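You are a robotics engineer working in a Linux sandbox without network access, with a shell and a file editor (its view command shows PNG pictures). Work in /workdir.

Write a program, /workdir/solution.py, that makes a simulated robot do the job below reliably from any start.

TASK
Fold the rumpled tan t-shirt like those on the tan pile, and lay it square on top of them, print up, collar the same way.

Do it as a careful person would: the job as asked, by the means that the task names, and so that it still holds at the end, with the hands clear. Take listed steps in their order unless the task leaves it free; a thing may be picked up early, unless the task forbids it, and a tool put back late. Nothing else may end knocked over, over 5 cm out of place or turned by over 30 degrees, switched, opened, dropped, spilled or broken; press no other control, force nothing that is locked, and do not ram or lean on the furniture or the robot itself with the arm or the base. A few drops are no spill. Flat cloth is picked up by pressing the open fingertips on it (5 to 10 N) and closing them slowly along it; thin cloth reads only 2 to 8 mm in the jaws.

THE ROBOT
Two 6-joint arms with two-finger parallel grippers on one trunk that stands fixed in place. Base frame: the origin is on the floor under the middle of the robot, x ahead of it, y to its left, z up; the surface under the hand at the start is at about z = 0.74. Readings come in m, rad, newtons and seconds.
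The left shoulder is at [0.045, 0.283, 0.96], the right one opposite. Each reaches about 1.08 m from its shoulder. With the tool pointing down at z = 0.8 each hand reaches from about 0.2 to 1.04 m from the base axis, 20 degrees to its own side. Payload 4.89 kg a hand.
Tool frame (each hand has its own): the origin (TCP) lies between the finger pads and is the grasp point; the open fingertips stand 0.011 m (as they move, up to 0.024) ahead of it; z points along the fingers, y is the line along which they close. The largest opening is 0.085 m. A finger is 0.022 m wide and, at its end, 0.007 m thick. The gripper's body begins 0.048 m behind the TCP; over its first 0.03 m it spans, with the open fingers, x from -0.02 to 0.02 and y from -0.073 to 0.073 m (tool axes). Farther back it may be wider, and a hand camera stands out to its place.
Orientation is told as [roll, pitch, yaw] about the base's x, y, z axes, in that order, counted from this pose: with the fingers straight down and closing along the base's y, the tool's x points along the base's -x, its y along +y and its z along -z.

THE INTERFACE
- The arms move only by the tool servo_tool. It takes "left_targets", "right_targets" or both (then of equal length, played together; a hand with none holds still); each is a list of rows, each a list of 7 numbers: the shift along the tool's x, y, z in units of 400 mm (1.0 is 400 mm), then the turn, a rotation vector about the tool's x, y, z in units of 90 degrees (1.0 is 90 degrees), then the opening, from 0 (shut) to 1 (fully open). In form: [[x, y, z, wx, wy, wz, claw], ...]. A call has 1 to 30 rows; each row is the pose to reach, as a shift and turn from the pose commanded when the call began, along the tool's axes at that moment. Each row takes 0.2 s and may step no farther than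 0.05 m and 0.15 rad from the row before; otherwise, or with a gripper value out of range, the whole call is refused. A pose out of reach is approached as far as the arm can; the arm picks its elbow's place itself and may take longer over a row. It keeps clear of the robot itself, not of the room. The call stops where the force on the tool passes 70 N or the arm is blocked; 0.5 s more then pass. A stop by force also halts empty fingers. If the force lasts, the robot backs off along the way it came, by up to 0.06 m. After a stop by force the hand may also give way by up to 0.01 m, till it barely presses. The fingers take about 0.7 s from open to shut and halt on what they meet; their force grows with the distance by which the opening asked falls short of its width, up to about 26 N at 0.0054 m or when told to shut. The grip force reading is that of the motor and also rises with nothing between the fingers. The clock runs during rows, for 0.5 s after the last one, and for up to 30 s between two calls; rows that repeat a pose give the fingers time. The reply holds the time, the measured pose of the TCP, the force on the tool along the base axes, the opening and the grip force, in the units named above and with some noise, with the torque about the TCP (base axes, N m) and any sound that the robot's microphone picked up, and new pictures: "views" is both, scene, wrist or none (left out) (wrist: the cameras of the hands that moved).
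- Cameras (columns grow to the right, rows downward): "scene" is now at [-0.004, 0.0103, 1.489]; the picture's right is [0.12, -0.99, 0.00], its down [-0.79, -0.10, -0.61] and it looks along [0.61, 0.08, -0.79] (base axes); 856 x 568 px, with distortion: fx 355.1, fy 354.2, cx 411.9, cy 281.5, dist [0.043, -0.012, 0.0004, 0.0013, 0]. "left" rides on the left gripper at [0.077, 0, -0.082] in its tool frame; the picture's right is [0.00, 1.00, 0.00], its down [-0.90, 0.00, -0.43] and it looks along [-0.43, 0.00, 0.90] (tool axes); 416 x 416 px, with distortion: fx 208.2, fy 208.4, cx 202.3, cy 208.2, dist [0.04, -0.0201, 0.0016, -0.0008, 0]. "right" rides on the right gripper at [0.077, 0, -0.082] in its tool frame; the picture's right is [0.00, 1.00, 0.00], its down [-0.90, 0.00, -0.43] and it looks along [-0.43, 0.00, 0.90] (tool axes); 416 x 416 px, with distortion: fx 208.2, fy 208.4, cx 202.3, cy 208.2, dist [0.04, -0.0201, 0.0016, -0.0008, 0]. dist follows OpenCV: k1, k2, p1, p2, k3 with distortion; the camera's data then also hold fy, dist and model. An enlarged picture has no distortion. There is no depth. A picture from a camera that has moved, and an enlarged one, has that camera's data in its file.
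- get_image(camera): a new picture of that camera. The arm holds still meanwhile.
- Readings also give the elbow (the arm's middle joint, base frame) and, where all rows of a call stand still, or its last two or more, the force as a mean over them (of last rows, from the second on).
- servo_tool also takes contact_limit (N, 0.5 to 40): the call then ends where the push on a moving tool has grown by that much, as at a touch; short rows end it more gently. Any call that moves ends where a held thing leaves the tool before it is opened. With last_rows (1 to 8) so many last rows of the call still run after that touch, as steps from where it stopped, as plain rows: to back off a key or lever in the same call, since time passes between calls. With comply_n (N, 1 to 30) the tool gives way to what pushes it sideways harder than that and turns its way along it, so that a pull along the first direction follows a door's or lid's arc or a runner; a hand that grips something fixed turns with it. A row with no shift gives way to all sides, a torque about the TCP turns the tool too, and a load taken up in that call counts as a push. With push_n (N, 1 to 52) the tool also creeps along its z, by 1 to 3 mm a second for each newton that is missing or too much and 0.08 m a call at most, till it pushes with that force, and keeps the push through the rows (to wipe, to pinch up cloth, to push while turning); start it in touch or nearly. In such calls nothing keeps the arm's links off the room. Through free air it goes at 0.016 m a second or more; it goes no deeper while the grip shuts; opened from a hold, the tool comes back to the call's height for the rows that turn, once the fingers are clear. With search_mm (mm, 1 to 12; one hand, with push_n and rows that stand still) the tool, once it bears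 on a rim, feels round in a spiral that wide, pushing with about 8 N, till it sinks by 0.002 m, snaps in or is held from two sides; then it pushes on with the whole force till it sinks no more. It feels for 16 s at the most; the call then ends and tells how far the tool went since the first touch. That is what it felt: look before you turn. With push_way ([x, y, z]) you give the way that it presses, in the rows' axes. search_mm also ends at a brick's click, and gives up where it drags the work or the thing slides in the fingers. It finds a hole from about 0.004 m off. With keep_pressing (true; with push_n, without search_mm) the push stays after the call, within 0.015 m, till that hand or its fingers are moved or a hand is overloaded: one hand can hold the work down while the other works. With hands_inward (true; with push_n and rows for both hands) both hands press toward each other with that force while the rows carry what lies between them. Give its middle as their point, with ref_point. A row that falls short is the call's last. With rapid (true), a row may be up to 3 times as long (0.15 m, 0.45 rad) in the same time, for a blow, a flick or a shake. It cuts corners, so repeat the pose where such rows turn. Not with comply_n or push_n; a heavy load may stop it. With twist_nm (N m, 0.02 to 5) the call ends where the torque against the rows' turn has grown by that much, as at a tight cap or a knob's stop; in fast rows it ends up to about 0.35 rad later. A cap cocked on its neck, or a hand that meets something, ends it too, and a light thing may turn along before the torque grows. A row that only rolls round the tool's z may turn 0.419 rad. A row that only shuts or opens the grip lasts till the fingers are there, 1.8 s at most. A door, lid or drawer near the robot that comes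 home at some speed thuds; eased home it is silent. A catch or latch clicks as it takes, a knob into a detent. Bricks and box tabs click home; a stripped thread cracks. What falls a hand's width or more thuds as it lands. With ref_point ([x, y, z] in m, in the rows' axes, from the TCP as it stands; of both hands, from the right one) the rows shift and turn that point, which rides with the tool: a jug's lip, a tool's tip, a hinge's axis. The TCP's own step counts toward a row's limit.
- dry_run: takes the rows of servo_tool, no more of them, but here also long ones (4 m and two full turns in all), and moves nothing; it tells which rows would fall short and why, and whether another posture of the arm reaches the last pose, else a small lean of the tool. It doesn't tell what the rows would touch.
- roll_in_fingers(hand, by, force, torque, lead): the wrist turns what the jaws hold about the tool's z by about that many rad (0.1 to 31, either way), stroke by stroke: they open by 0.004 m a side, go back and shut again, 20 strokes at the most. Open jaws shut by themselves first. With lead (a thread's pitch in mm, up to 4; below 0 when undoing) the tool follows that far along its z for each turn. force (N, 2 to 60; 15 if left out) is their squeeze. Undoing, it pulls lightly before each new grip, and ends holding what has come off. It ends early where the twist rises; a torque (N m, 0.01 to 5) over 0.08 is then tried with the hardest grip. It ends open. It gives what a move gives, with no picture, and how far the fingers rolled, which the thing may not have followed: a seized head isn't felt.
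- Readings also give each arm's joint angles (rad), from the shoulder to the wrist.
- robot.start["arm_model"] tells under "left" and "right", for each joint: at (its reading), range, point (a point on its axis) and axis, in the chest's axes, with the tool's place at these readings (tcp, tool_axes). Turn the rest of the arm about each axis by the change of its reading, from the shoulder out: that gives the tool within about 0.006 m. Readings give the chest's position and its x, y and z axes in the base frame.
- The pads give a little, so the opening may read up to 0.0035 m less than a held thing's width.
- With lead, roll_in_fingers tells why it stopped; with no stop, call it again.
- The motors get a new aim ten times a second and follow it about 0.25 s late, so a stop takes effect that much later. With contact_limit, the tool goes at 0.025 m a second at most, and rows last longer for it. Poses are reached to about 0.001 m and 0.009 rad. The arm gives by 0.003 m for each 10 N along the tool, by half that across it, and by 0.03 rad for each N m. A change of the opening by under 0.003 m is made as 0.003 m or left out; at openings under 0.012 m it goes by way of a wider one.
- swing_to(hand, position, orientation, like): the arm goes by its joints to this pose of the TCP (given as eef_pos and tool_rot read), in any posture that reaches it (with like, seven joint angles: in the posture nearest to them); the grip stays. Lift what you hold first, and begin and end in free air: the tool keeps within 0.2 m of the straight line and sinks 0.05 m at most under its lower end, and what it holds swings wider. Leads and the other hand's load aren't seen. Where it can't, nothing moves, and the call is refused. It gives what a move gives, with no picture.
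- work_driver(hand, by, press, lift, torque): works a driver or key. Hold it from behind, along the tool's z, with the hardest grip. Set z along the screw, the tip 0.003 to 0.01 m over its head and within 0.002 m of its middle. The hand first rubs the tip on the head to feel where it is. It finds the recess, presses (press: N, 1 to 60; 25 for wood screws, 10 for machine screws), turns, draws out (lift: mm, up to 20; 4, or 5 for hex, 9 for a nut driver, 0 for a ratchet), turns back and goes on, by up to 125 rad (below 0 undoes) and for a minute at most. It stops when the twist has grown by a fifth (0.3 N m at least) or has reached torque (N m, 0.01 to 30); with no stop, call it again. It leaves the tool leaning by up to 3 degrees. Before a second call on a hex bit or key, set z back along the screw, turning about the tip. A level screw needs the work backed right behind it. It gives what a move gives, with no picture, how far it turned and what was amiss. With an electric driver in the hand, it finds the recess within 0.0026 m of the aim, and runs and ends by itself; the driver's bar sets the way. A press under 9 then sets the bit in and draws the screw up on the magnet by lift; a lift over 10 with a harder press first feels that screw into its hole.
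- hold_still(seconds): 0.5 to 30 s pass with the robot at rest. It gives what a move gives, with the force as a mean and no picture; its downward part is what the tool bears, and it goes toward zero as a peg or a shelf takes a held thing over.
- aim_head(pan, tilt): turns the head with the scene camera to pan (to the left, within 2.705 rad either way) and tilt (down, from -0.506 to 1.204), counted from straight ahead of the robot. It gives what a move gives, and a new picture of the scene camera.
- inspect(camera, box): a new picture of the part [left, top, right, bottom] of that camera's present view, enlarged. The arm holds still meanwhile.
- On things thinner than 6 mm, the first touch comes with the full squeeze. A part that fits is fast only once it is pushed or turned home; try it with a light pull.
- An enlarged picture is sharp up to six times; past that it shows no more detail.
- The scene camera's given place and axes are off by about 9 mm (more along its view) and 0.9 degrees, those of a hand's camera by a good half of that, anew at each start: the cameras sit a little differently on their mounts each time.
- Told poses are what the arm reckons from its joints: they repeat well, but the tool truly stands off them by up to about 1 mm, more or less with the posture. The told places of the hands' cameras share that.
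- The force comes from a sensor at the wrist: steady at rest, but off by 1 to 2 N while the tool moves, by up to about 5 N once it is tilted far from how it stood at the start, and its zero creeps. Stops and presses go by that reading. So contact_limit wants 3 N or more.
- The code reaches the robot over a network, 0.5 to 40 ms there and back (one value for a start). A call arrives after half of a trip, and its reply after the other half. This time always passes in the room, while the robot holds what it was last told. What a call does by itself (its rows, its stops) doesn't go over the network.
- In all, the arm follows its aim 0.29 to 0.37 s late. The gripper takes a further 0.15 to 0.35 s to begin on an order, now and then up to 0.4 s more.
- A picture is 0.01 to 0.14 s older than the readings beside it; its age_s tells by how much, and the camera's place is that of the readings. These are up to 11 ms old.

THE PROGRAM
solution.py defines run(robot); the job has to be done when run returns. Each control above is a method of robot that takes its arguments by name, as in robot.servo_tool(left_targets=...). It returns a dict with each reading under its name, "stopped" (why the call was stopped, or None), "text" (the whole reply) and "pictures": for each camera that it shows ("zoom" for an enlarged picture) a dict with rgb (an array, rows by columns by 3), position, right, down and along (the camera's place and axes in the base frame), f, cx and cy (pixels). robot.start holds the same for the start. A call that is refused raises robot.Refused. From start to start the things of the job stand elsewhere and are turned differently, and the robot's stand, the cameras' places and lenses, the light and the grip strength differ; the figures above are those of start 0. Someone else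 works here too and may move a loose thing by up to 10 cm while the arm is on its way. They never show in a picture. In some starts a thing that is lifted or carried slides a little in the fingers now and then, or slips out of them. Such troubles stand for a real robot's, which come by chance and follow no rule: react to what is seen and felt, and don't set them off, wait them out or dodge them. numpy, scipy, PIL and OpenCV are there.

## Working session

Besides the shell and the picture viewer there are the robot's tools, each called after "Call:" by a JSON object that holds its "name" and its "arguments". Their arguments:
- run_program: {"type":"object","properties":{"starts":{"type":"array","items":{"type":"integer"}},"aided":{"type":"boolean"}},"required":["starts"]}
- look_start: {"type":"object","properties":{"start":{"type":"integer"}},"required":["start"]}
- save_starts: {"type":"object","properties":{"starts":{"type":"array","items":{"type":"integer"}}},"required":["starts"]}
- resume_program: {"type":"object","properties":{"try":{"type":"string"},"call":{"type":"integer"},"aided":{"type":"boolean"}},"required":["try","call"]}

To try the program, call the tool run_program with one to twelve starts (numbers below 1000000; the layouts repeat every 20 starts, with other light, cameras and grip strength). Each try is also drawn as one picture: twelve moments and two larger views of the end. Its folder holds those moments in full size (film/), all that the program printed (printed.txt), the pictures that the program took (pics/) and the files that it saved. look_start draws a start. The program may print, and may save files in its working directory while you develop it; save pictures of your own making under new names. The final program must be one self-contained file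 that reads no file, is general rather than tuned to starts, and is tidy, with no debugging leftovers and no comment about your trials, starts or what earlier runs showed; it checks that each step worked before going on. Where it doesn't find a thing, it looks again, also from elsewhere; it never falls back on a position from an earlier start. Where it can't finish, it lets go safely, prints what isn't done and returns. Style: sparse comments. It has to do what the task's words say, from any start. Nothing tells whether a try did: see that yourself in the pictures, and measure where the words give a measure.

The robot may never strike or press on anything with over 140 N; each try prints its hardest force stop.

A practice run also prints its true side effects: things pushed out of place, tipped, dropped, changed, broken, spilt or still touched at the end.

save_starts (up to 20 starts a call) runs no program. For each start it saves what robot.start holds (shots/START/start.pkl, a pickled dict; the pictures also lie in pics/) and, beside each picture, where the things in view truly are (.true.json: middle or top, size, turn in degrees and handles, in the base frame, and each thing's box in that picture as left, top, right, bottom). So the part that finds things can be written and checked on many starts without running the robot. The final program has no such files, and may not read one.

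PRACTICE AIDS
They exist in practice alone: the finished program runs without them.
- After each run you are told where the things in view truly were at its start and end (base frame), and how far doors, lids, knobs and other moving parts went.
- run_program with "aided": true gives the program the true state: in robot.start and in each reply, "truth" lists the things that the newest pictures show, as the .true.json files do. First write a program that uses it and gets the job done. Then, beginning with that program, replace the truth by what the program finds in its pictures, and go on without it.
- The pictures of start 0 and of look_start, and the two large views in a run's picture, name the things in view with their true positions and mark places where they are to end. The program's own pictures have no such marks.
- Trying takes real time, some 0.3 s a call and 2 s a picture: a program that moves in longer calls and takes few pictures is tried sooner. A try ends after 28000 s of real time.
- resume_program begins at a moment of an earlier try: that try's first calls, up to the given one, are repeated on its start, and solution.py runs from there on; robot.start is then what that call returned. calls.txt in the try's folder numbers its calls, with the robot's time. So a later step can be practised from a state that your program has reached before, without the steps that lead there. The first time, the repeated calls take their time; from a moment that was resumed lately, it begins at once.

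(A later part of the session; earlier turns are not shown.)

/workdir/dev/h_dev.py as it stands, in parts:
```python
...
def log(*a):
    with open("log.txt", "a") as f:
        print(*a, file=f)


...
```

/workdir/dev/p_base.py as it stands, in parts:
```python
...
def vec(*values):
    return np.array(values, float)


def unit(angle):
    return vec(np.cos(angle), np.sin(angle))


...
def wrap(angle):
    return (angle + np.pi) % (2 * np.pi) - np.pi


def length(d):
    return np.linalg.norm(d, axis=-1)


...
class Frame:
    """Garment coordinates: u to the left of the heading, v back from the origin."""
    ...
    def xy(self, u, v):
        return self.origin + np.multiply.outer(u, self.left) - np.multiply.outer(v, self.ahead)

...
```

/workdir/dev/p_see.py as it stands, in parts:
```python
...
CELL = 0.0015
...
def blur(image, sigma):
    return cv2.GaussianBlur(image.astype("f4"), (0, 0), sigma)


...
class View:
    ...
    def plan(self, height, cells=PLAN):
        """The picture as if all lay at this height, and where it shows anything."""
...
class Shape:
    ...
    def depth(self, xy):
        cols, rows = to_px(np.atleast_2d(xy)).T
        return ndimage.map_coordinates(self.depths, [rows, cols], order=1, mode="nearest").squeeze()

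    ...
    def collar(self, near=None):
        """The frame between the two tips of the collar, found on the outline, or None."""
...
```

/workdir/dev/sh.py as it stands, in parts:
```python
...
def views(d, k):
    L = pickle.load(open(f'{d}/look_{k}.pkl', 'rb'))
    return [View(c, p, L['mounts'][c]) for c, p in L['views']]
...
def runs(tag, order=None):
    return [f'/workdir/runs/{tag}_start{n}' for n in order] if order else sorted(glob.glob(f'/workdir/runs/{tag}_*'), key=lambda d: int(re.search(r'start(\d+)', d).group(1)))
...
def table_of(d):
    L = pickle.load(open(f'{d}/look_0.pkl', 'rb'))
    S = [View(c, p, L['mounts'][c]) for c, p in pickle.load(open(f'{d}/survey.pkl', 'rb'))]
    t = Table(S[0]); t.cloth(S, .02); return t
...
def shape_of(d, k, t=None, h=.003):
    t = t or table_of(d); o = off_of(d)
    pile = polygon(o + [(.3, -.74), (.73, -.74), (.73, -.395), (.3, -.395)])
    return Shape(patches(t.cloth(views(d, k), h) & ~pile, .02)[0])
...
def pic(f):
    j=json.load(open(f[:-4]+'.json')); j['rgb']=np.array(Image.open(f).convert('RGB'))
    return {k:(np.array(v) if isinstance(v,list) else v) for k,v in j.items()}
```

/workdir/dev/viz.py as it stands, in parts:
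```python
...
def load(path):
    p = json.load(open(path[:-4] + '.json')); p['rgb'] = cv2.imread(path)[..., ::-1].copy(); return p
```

View /workdir/pics/t.png

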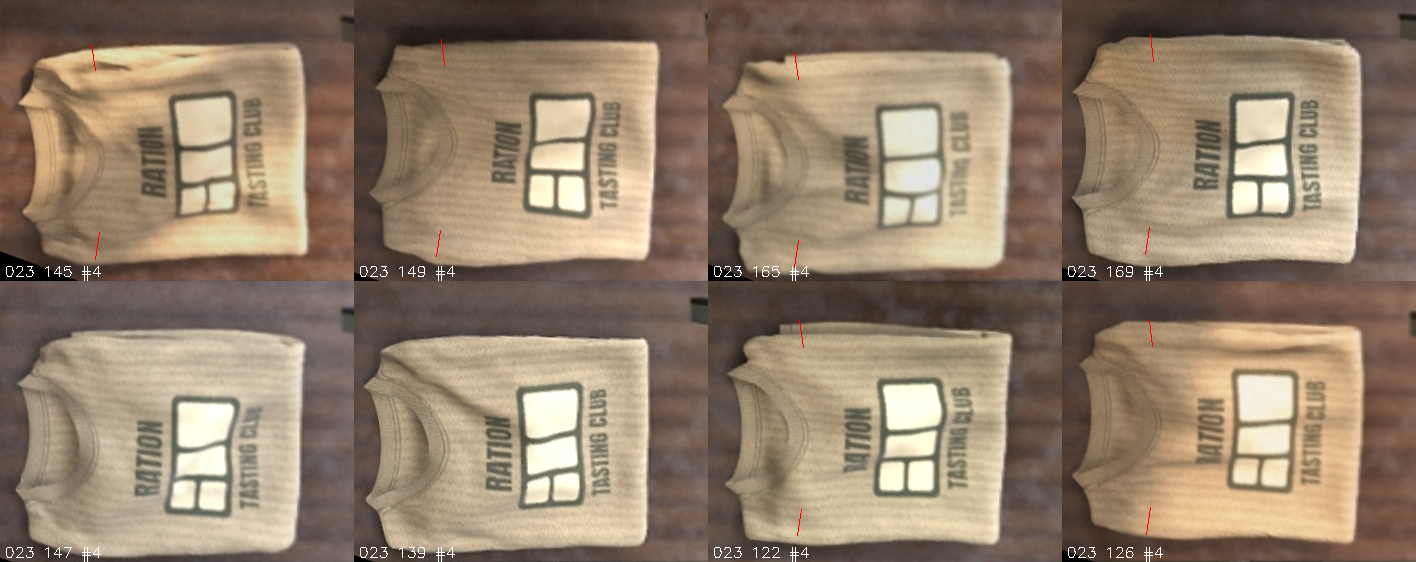

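View /workdir/pics/u.png

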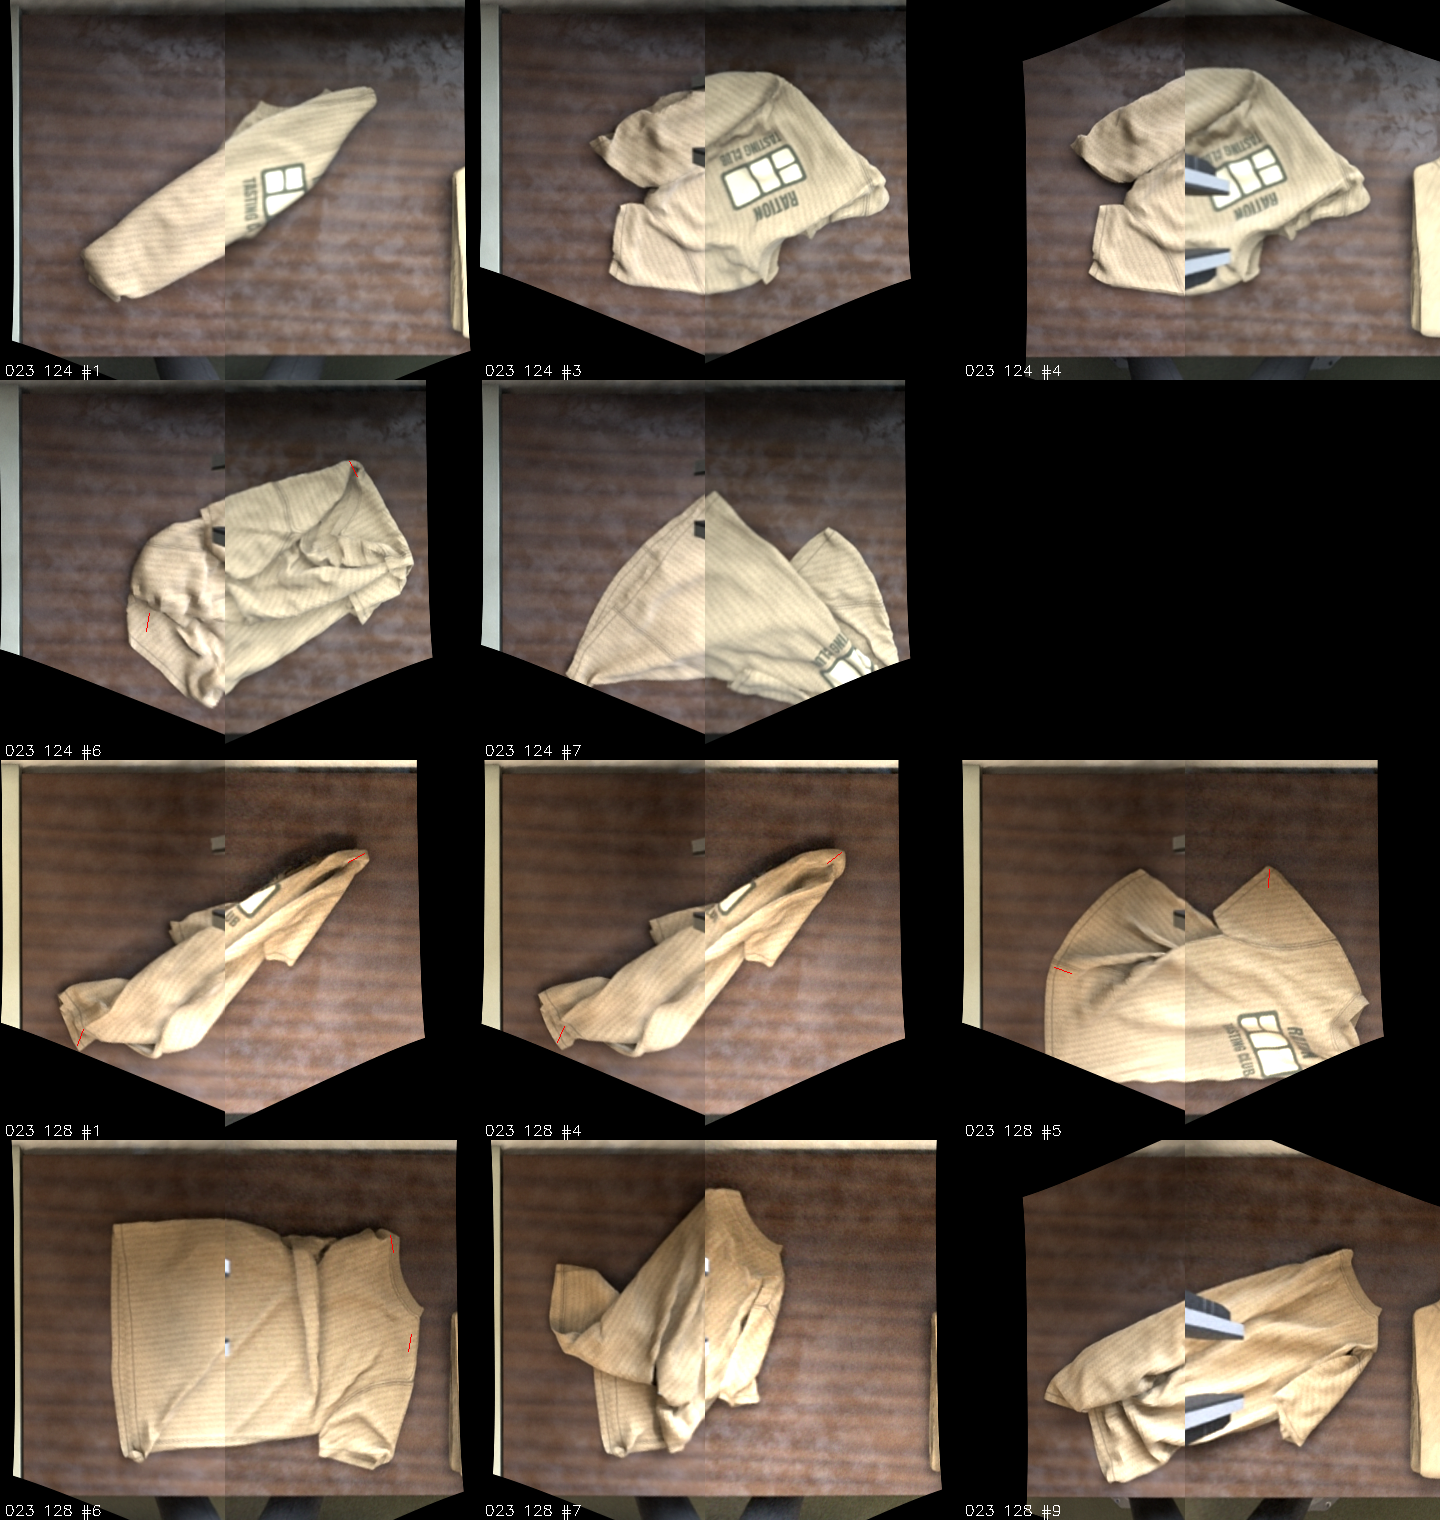

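View /workdir/pics/v.png

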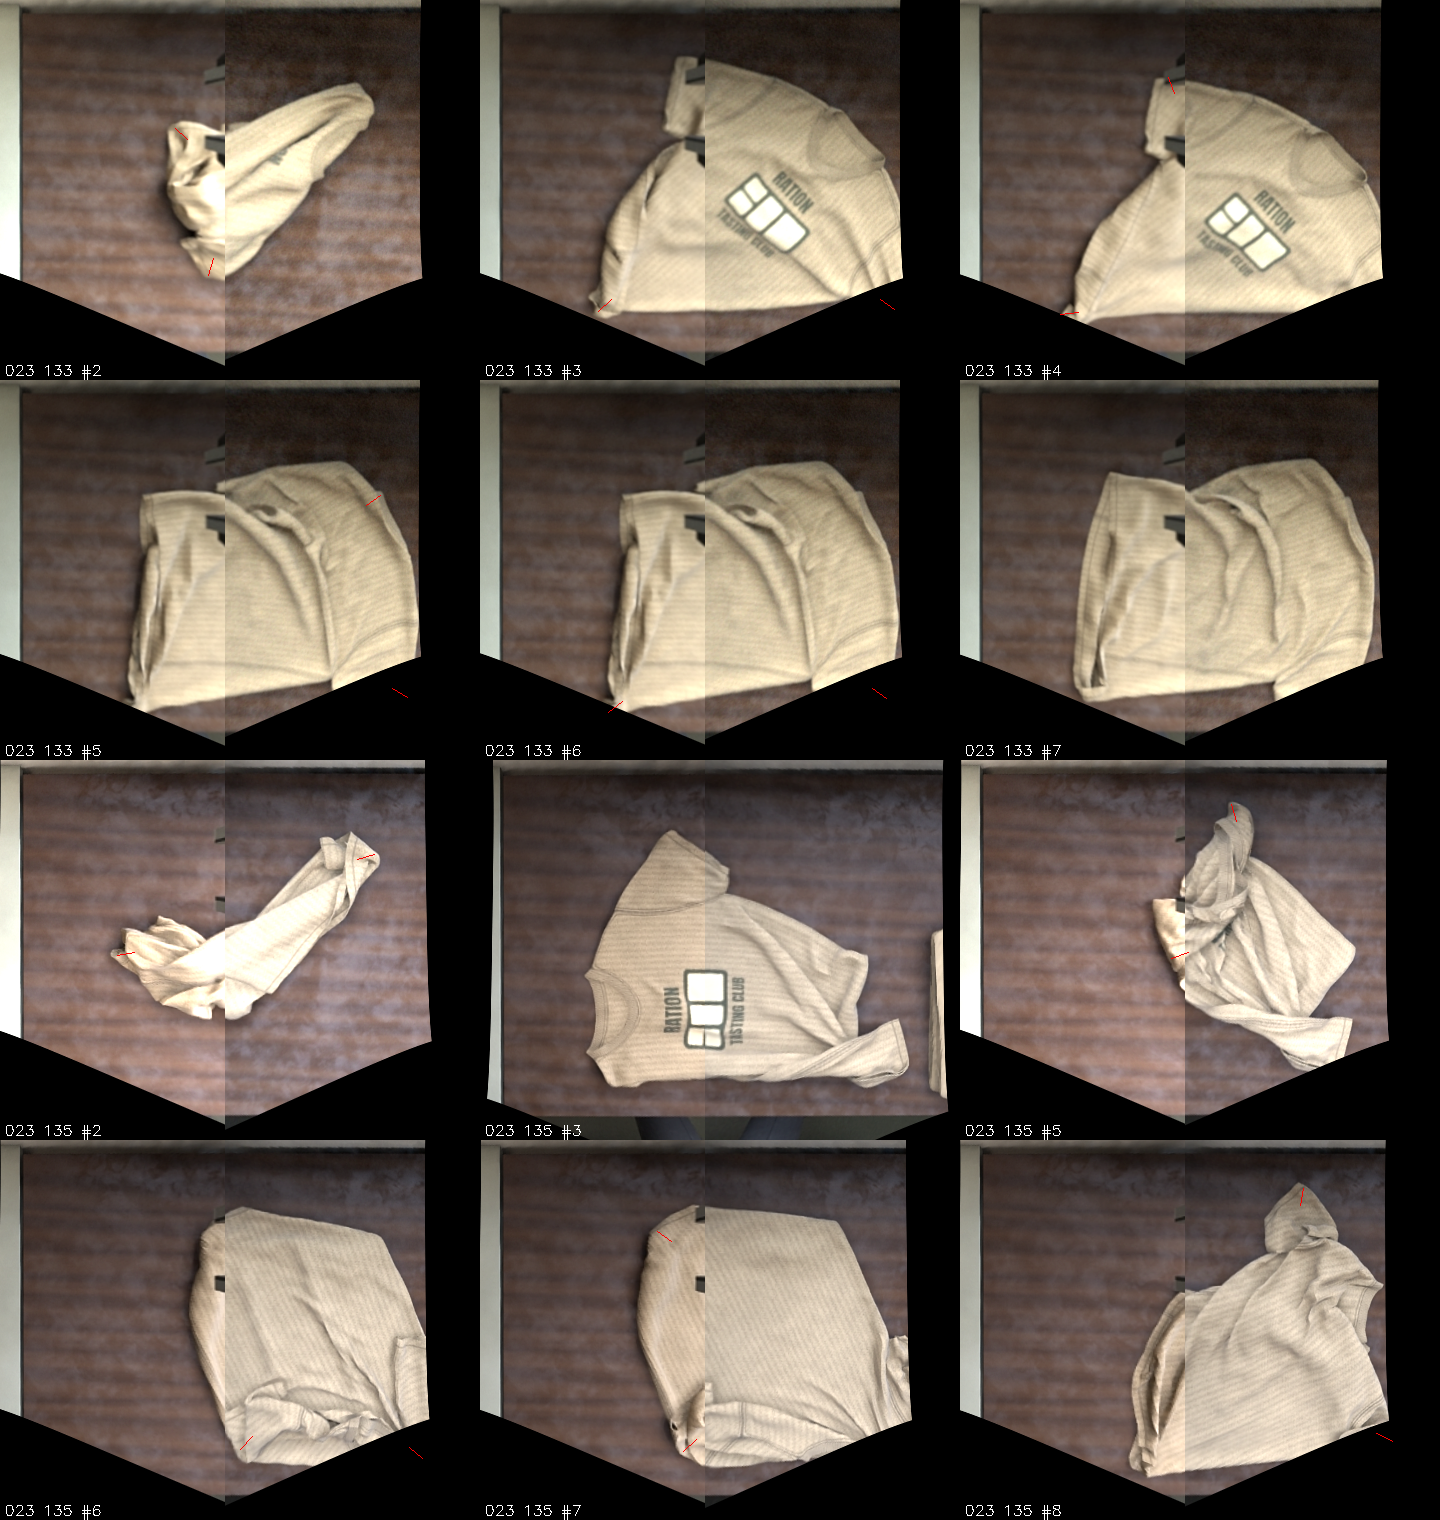

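```bash
cd /workdir && for n in 128 135; do grep -B2 -E "TROUBLE an arm" runs/023_start$n/log.txt | cut -c1-330; done; grep -B2 "out of reach" runs/023_start13[35]/log.txt | cut -c1-200; cat > /tmp/b.py <<'E'
exec(open('/workdir/dev/sh.py').read())
for d in runs('023',[124,128,133,135]):
    t=table_of(d); o=''
    for k in range(12):
        if not os.path.exists(f'{d}/look_{k}.pkl'): break
        s=shape_of(d,k,t); c=s.collar()
        o+=f' #{k} a={s.mask.sum()*CELL**2:.2f}'
        if c:
            u, v = np.vstack([s.COLLAR, s.COLLAR * [-1, 1]]).T
            o+=f' C({np.degrees(wrap(c.heading)):.0f},{np.abs(s.depth(c.xy(u,v))).mean()*1000:.1f})'
    print(d[-3:],o)
E
python /tmp/b.py
```

```text
113 tighten/grip/stay t=251.2 real=3019 | l [0.791, -0.294, 0.767] F=[-4.2, 1.7, 7.7] o=3.3 g=29.0 | r [0.599, -0.338, 0.767] F=[1.7, 0.7, 1.5] o=2.4 g=12.5 
114 attempt/spread/move t=256.0 real=3067 | l [0.585, 0.175, 1.215] F=[-0.8, 0.4, -0.7] o=2.7 g=28.7 | r [0.421, 0.106, 1.192] F=[1.5, -1.1, -2.0] o=2.4 g=12.3  left hand out of reach, approached as far as the arm can: row 19 (row 19: the arm would meet the other arm; short by 0.004 m and 0.0 rad)
TROUBLE an arm fell short of its aim
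66 tighten/grip/stay t=164.7 real=2287 | l [0.622, 0.227, 0.767] F=[-0.4, 0.7, 2.2] o=3.7 g=37.0 | r [0.403, 0.233, 0.767] F=[0.4, -0.2, 1.3] o=2.0 g=35.0 
67 attempt/spread/move t=166.7 real=2330 | l [0.652, 0.183, 0.995] F=[-0.5, 0.4, -1.1] o=3.7 g=37.0 | r [0.442, 0.176, 0.956] F=[0.5, 0.2, 1.0] o=2.0 g=33.8  right hand out of reach, approached as far as the arm can: row 6 (row 6: the arm would meet the other arm; short by 0.035 m and 0.035 rad)
TROUBLE an arm fell short of its aim
runs/023_start133/log.txt-SPOTS 5 [[0.7597, -0.266, 2.18], [0.3751, -0.3195, 0.99]]
runs/023_start133/log.txt-REACH [np.float64(0.855), np.float64(0.207)] [np.float64(-0.6), np.float64(0.0)]
runs/023_start133/log.txt:TROUBLE the shirt is out of reach
--
runs/023_start135/log.txt-65 tighten/grip/stay t=163.4 real=2265 | l [0.622, 0.227, 0.768] F=[-0.1, 0.8, 1.1] o=5.4 g=1.8 | r [0.403, 0.233, 0.767] F=[0.1, -0.3, 0.8] o=6.1 g=0.3 
runs/023_start135/log.txt-66 tighten/grip/stay t=164.7 real=2287 | l [0.622, 0.227, 0.767] F=[-0.4, 0.7, 2.2] o=3.7 g=37.0 | r [0.403, 0.233, 0.767] F=[0.4, -0.2, 1.3] o=2.0 g=35.0 
runs/023_start135/log.txt:67 attempt/spread/move t=166.7 real=2330 | l [0.652, 0.183, 0.995] F=[-0.5, 0.4, -1.1] o=3.7 g=37.0 | r [0.442, 0.176, 0.956] F=[0.5, 0.2, 1.0] o=2.0 g=33.8  right hand out o
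--
runs/023_start135/log.txt-SPOTS 8 [[0.8875, -0.2035, -0.2], [0.4054, -0.3675, 1.12]]
runs/023_start135/log.txt-REACH [np.float64(0.859), np.float64(0.227)] [np.float64(-0.81), np.float64(0.0)]
runs/023_start135/log.txt:TROUBLE the shirt is out of reach
124  #0 a=0.16 C(10,1.9) #1 a=0.09 C(12,5.2) #2 a=0.09 C(11,4.9) #3 a=0.17 C(-157,4.3) #4 a=0.18 C(-157,4.5) #5 a=0.18 C(-157,4.3) #6 a=0.17 #7 a=0.18
128  #0 a=0.16 C(15,1.9) #1 a=0.10 #2 a=0.10 C(26,5.8) #3 a=0.10 C(24,6.6) #4 a=0.10 #5 a=0.23 #6 a=0.27 C(-73,2.3) #7 a=0.15 C(-54,3.8) #8 a=0.15 C(-53,3.9) #9 a=0.18 C(-65,7.3)
133  #0 a=0.15 C(16,1.9) #1 a=0.24 C(-57,2.4) #2 a=0.09 #3 a=0.24 #4 a=0.23 #5 a=0.24 #6 a=0.24 #7 a=0.25
135  #0 a=0.15 C(6,1.8) #1 a=0.24 C(-56,1.7) #2 a=0.08 #3 a=0.20 C(91,1.9) #4 a=0.20 C(91,2.0) #5 a=0.11 #6 a=0.21 #7 a=0.24 #8 a=0.20
```

```bash
cd /workdir && cat > /tmp/m.py <<'E'
exec(open('/workdir/dev/sh.py').read())
import time
def chest(view,h,frame,margin):
    u,v=np.meshgrid(np.arange(-0.09-margin,0.09+margin,CELL),np.arange(0.13-margin,0.33+margin,CELL))
    return np.log(blur(view.plan(h,frame.xy(u,v).astype('f4'))[0][...,1],2)+12)
def model(d):
    T=open(d+'/log.txt').read()
    m=re.search(r'PILE (\S+) \S+ \S+ \[ ?(\S+) +(\S+) *\] (\S+)',T)
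    L=pickle.load(open(d+'/look_0.pkl','rb'))
    b=View('right',pic(sorted(glob.glob(d+'/pics/*_right.png'))[5]),L['mounts']['right'])
    return chest(b,float(m[1]),Frame((float(m[2]),float(m[3])),float(m[4])),0)
def find(mark,view,middle,margin=.18):
    out=[]
    for a in np.arange(-np.pi,np.pi,.15):
        f=Frame(middle+.23*unit(a),a)
        _,s,_,p=cv2.minMaxLoc(cv2.matchTemplate(chest(view,.006,f,margin),mark,cv2.TM_CCOEFF_NORMED))
        out.append((s,Frame(f.xy(*(vec(*p)*CELL-margin)),a)))
    return max(out,key=lambda p:p[0])
if __name__=='__main__':
  for d in runs('023'):
    t=table_of(d); mark=model(d); o=''
    for k in range(12):
        if not os.path.exists(f'{d}/look_{k}.pkl'): break
        s=shape_of(d,k,t); t0=time.time(); sc,f=find(mark,views(d,k)[0],s.middle); c=s.collar()
        o+=f' #{k} {sc:.2f}'
        if sc>.55: o+=f'({np.degrees(f.heading):.0f}'+(f',{np.degrees(wrap(f.heading-c.heading)):.0f},{length(f.origin-c.origin)*1000:.0f}' if c else '')+')'
    print(d[-3:],o,round(time.time()-t0,1))
E
python /tmp/m.py
```

```text
122  #0 0.51 #1 0.75(-60,-3,9) #2 0.53 #3 0.55 #4 0.81(86,-3,19) 0.7
124  #0 0.41 #1 0.42 #2 0.42 #3 0.43 #4 0.41 #5 0.41 #6 0.49 #7 0.52 0.7
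126  #0 0.43 #1 0.41 #2 0.40 #3 0.44 #4 0.74(86,1,16) 0.7
128  #0 0.56(-17,-31,308) #1 0.64(35) #2 0.62(172,146,632) #3 0.62(172,148,639) #4 0.63(26) #5 0.62(0) #6 0.53 #7 0.58(129,-176,639) #8 0.58(129,-178,636) #9 0.60(26,91,449) 0.7
133  #0 0.48 #1 0.54 #2 0.50 #3 0.66(-42) #4 0.66(-51) #5 0.45 #6 0.45 #7 0.46 0.8
135  #0 0.40 #1 0.63(-60,-3,13) #2 0.41 #3 0.77(86,-5,21) #4 0.77(86,-5,21) #5 0.43 #6 0.48 #7 0.34 #8 0.52 0.7
139  #0 0.43 #1 0.76(-60,-3,14) #2 0.46 #3 0.46 #4 0.71(86,-5,36) #5 0.68(86,-4,35) 0.8
145  #0 0.46 #1 0.72(-60,-3,8) #2 0.48 #3 0.48 #4 0.73(95,3,10) 0.7
147  #0 0.51 #1 0.56(-60,-2,13) #2 0.45 #3 0.50 #4 0.75(86,-2,9) #5 0.74(86,-3,10) 0.7
149  #0 0.48 #1 0.58(-180,-122,633) #2 0.44 #3 0.48 #4 0.61(86,-1,16) 0.7
165  #0 0.43 #1 0.50 #2 0.37 #3 0.43 #4 0.73(86,-4,31) 0.7
169  #0 0.52 #1 0.54 #2 0.52 #3 0.53 #4 0.77(86,-4,22) 0.7
```

```bash
cd /workdir && python - <<'E'
s=open('/tmp/m.py').read()
s=s.replace("    return np.log(blur(view.plan(h,frame.xy(u,v).astype('f4'))[0][...,1],2)+12)","    g=np.log(blur(view.plan(h,frame.xy(u,v).astype('f4'))[0][...,1],2.5)+12)\n    return np.clip(g-blur(g,9),-.15,.15)")
s=s.replace("sc,f=find(mark,views(d,k)[0],s.middle)","F=[find(mark,v,s.middle) for v in views(d,k)]; sc,f=max(F,key=lambda p:p[0])").replace("{sc:.2f}'","{\"/\".join(str(round(x[0]*100)) for x in F)}'").replace("sc>.55","sc>.45")
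open('/tmp/m.py','w').write(s)
E
python /tmp/m.py
```

```text
122  #0 32/33/33 #1 70/34/75(-60,-3,5) #2 34/38/40 #3 31/38/35 #4 71/71/42(86,-3,4) 2.5
124  #0 31/34/33 #1 40/34/38 #2 40/35/37 #3 53/33/66(-154,3,131) #4 53/32/51(-154,3,134) #5 53/32/52(-154,3,135) #6 30/31/31 #7 32/31/34 2.6
126  #0 35/34/30 #1 47/32/70(-60,-2,11) #2 32/36/34 #3 32/33/32 #4 67/74/38(86,1,17) 2.5
128  #0 36/34/33 #1 32/33/34 #2 30/32/35 #3 30/32/35 #4 35/33/33 #5 53/37/36(-68) #6 32/36/33 #7 35/36/36 #8 35/36/35 #9 34/36/33 2.7
133  #0 38/34/36 #1 56/34/71(-60,-2,6) #2 33/32/35 #3 55/33/60(-51) #4 68/38/65(-51) #5 31/33/35 #6 31/33/35 #7 37/36/31 1.5
135  #0 33/35/34 #1 55/38/71(-60,-3,12) #2 33/34/31 #3 70/68/64(86,-5,22) #4 70/68/65(86,-5,23) #5 35/31/35 #6 29/31/31 #7 33/33/30 #8 30/30/31 2.4
139  #0 34/32/32 #1 71/35/81(-60,-3,8) #2 31/36/30 #3 30/33/32 #4 55/69/47(95,4,32) #5 59/59/47(86,-4,35) 1.6
145  #0 37/34/35 #1 71/34/80(-60,-3,7) #2 36/36/35 #3 32/34/35 #4 69/72/47(95,3,25) 2.5
147  #0 37/34/37 #1 57/35/78(-60,-2,15) #2 33/41/32 #3 33/32/33 #4 68/75/47(86,-2,19) #5 70/68/60(86,-3,10) 2.5
149  #0 30/32/32 #1 58/32/70(-60,-1,15) #2 35/32/27 #3 31/32/33 #4 52/67/33(86,-1,15) 2.4
165  #0 32/33/33 #1 60/35/77(-60,-2,13) #2 30/32/32 #3 29/32/28 #4 68/65/40(86,-4,31) 2.5
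169  #0 37/38/35 #1 51/34/68(-60,-0,14) #2 34/35/36 #3 32/34/34 #4 67/76/41(86,-4,19) 2.5
```

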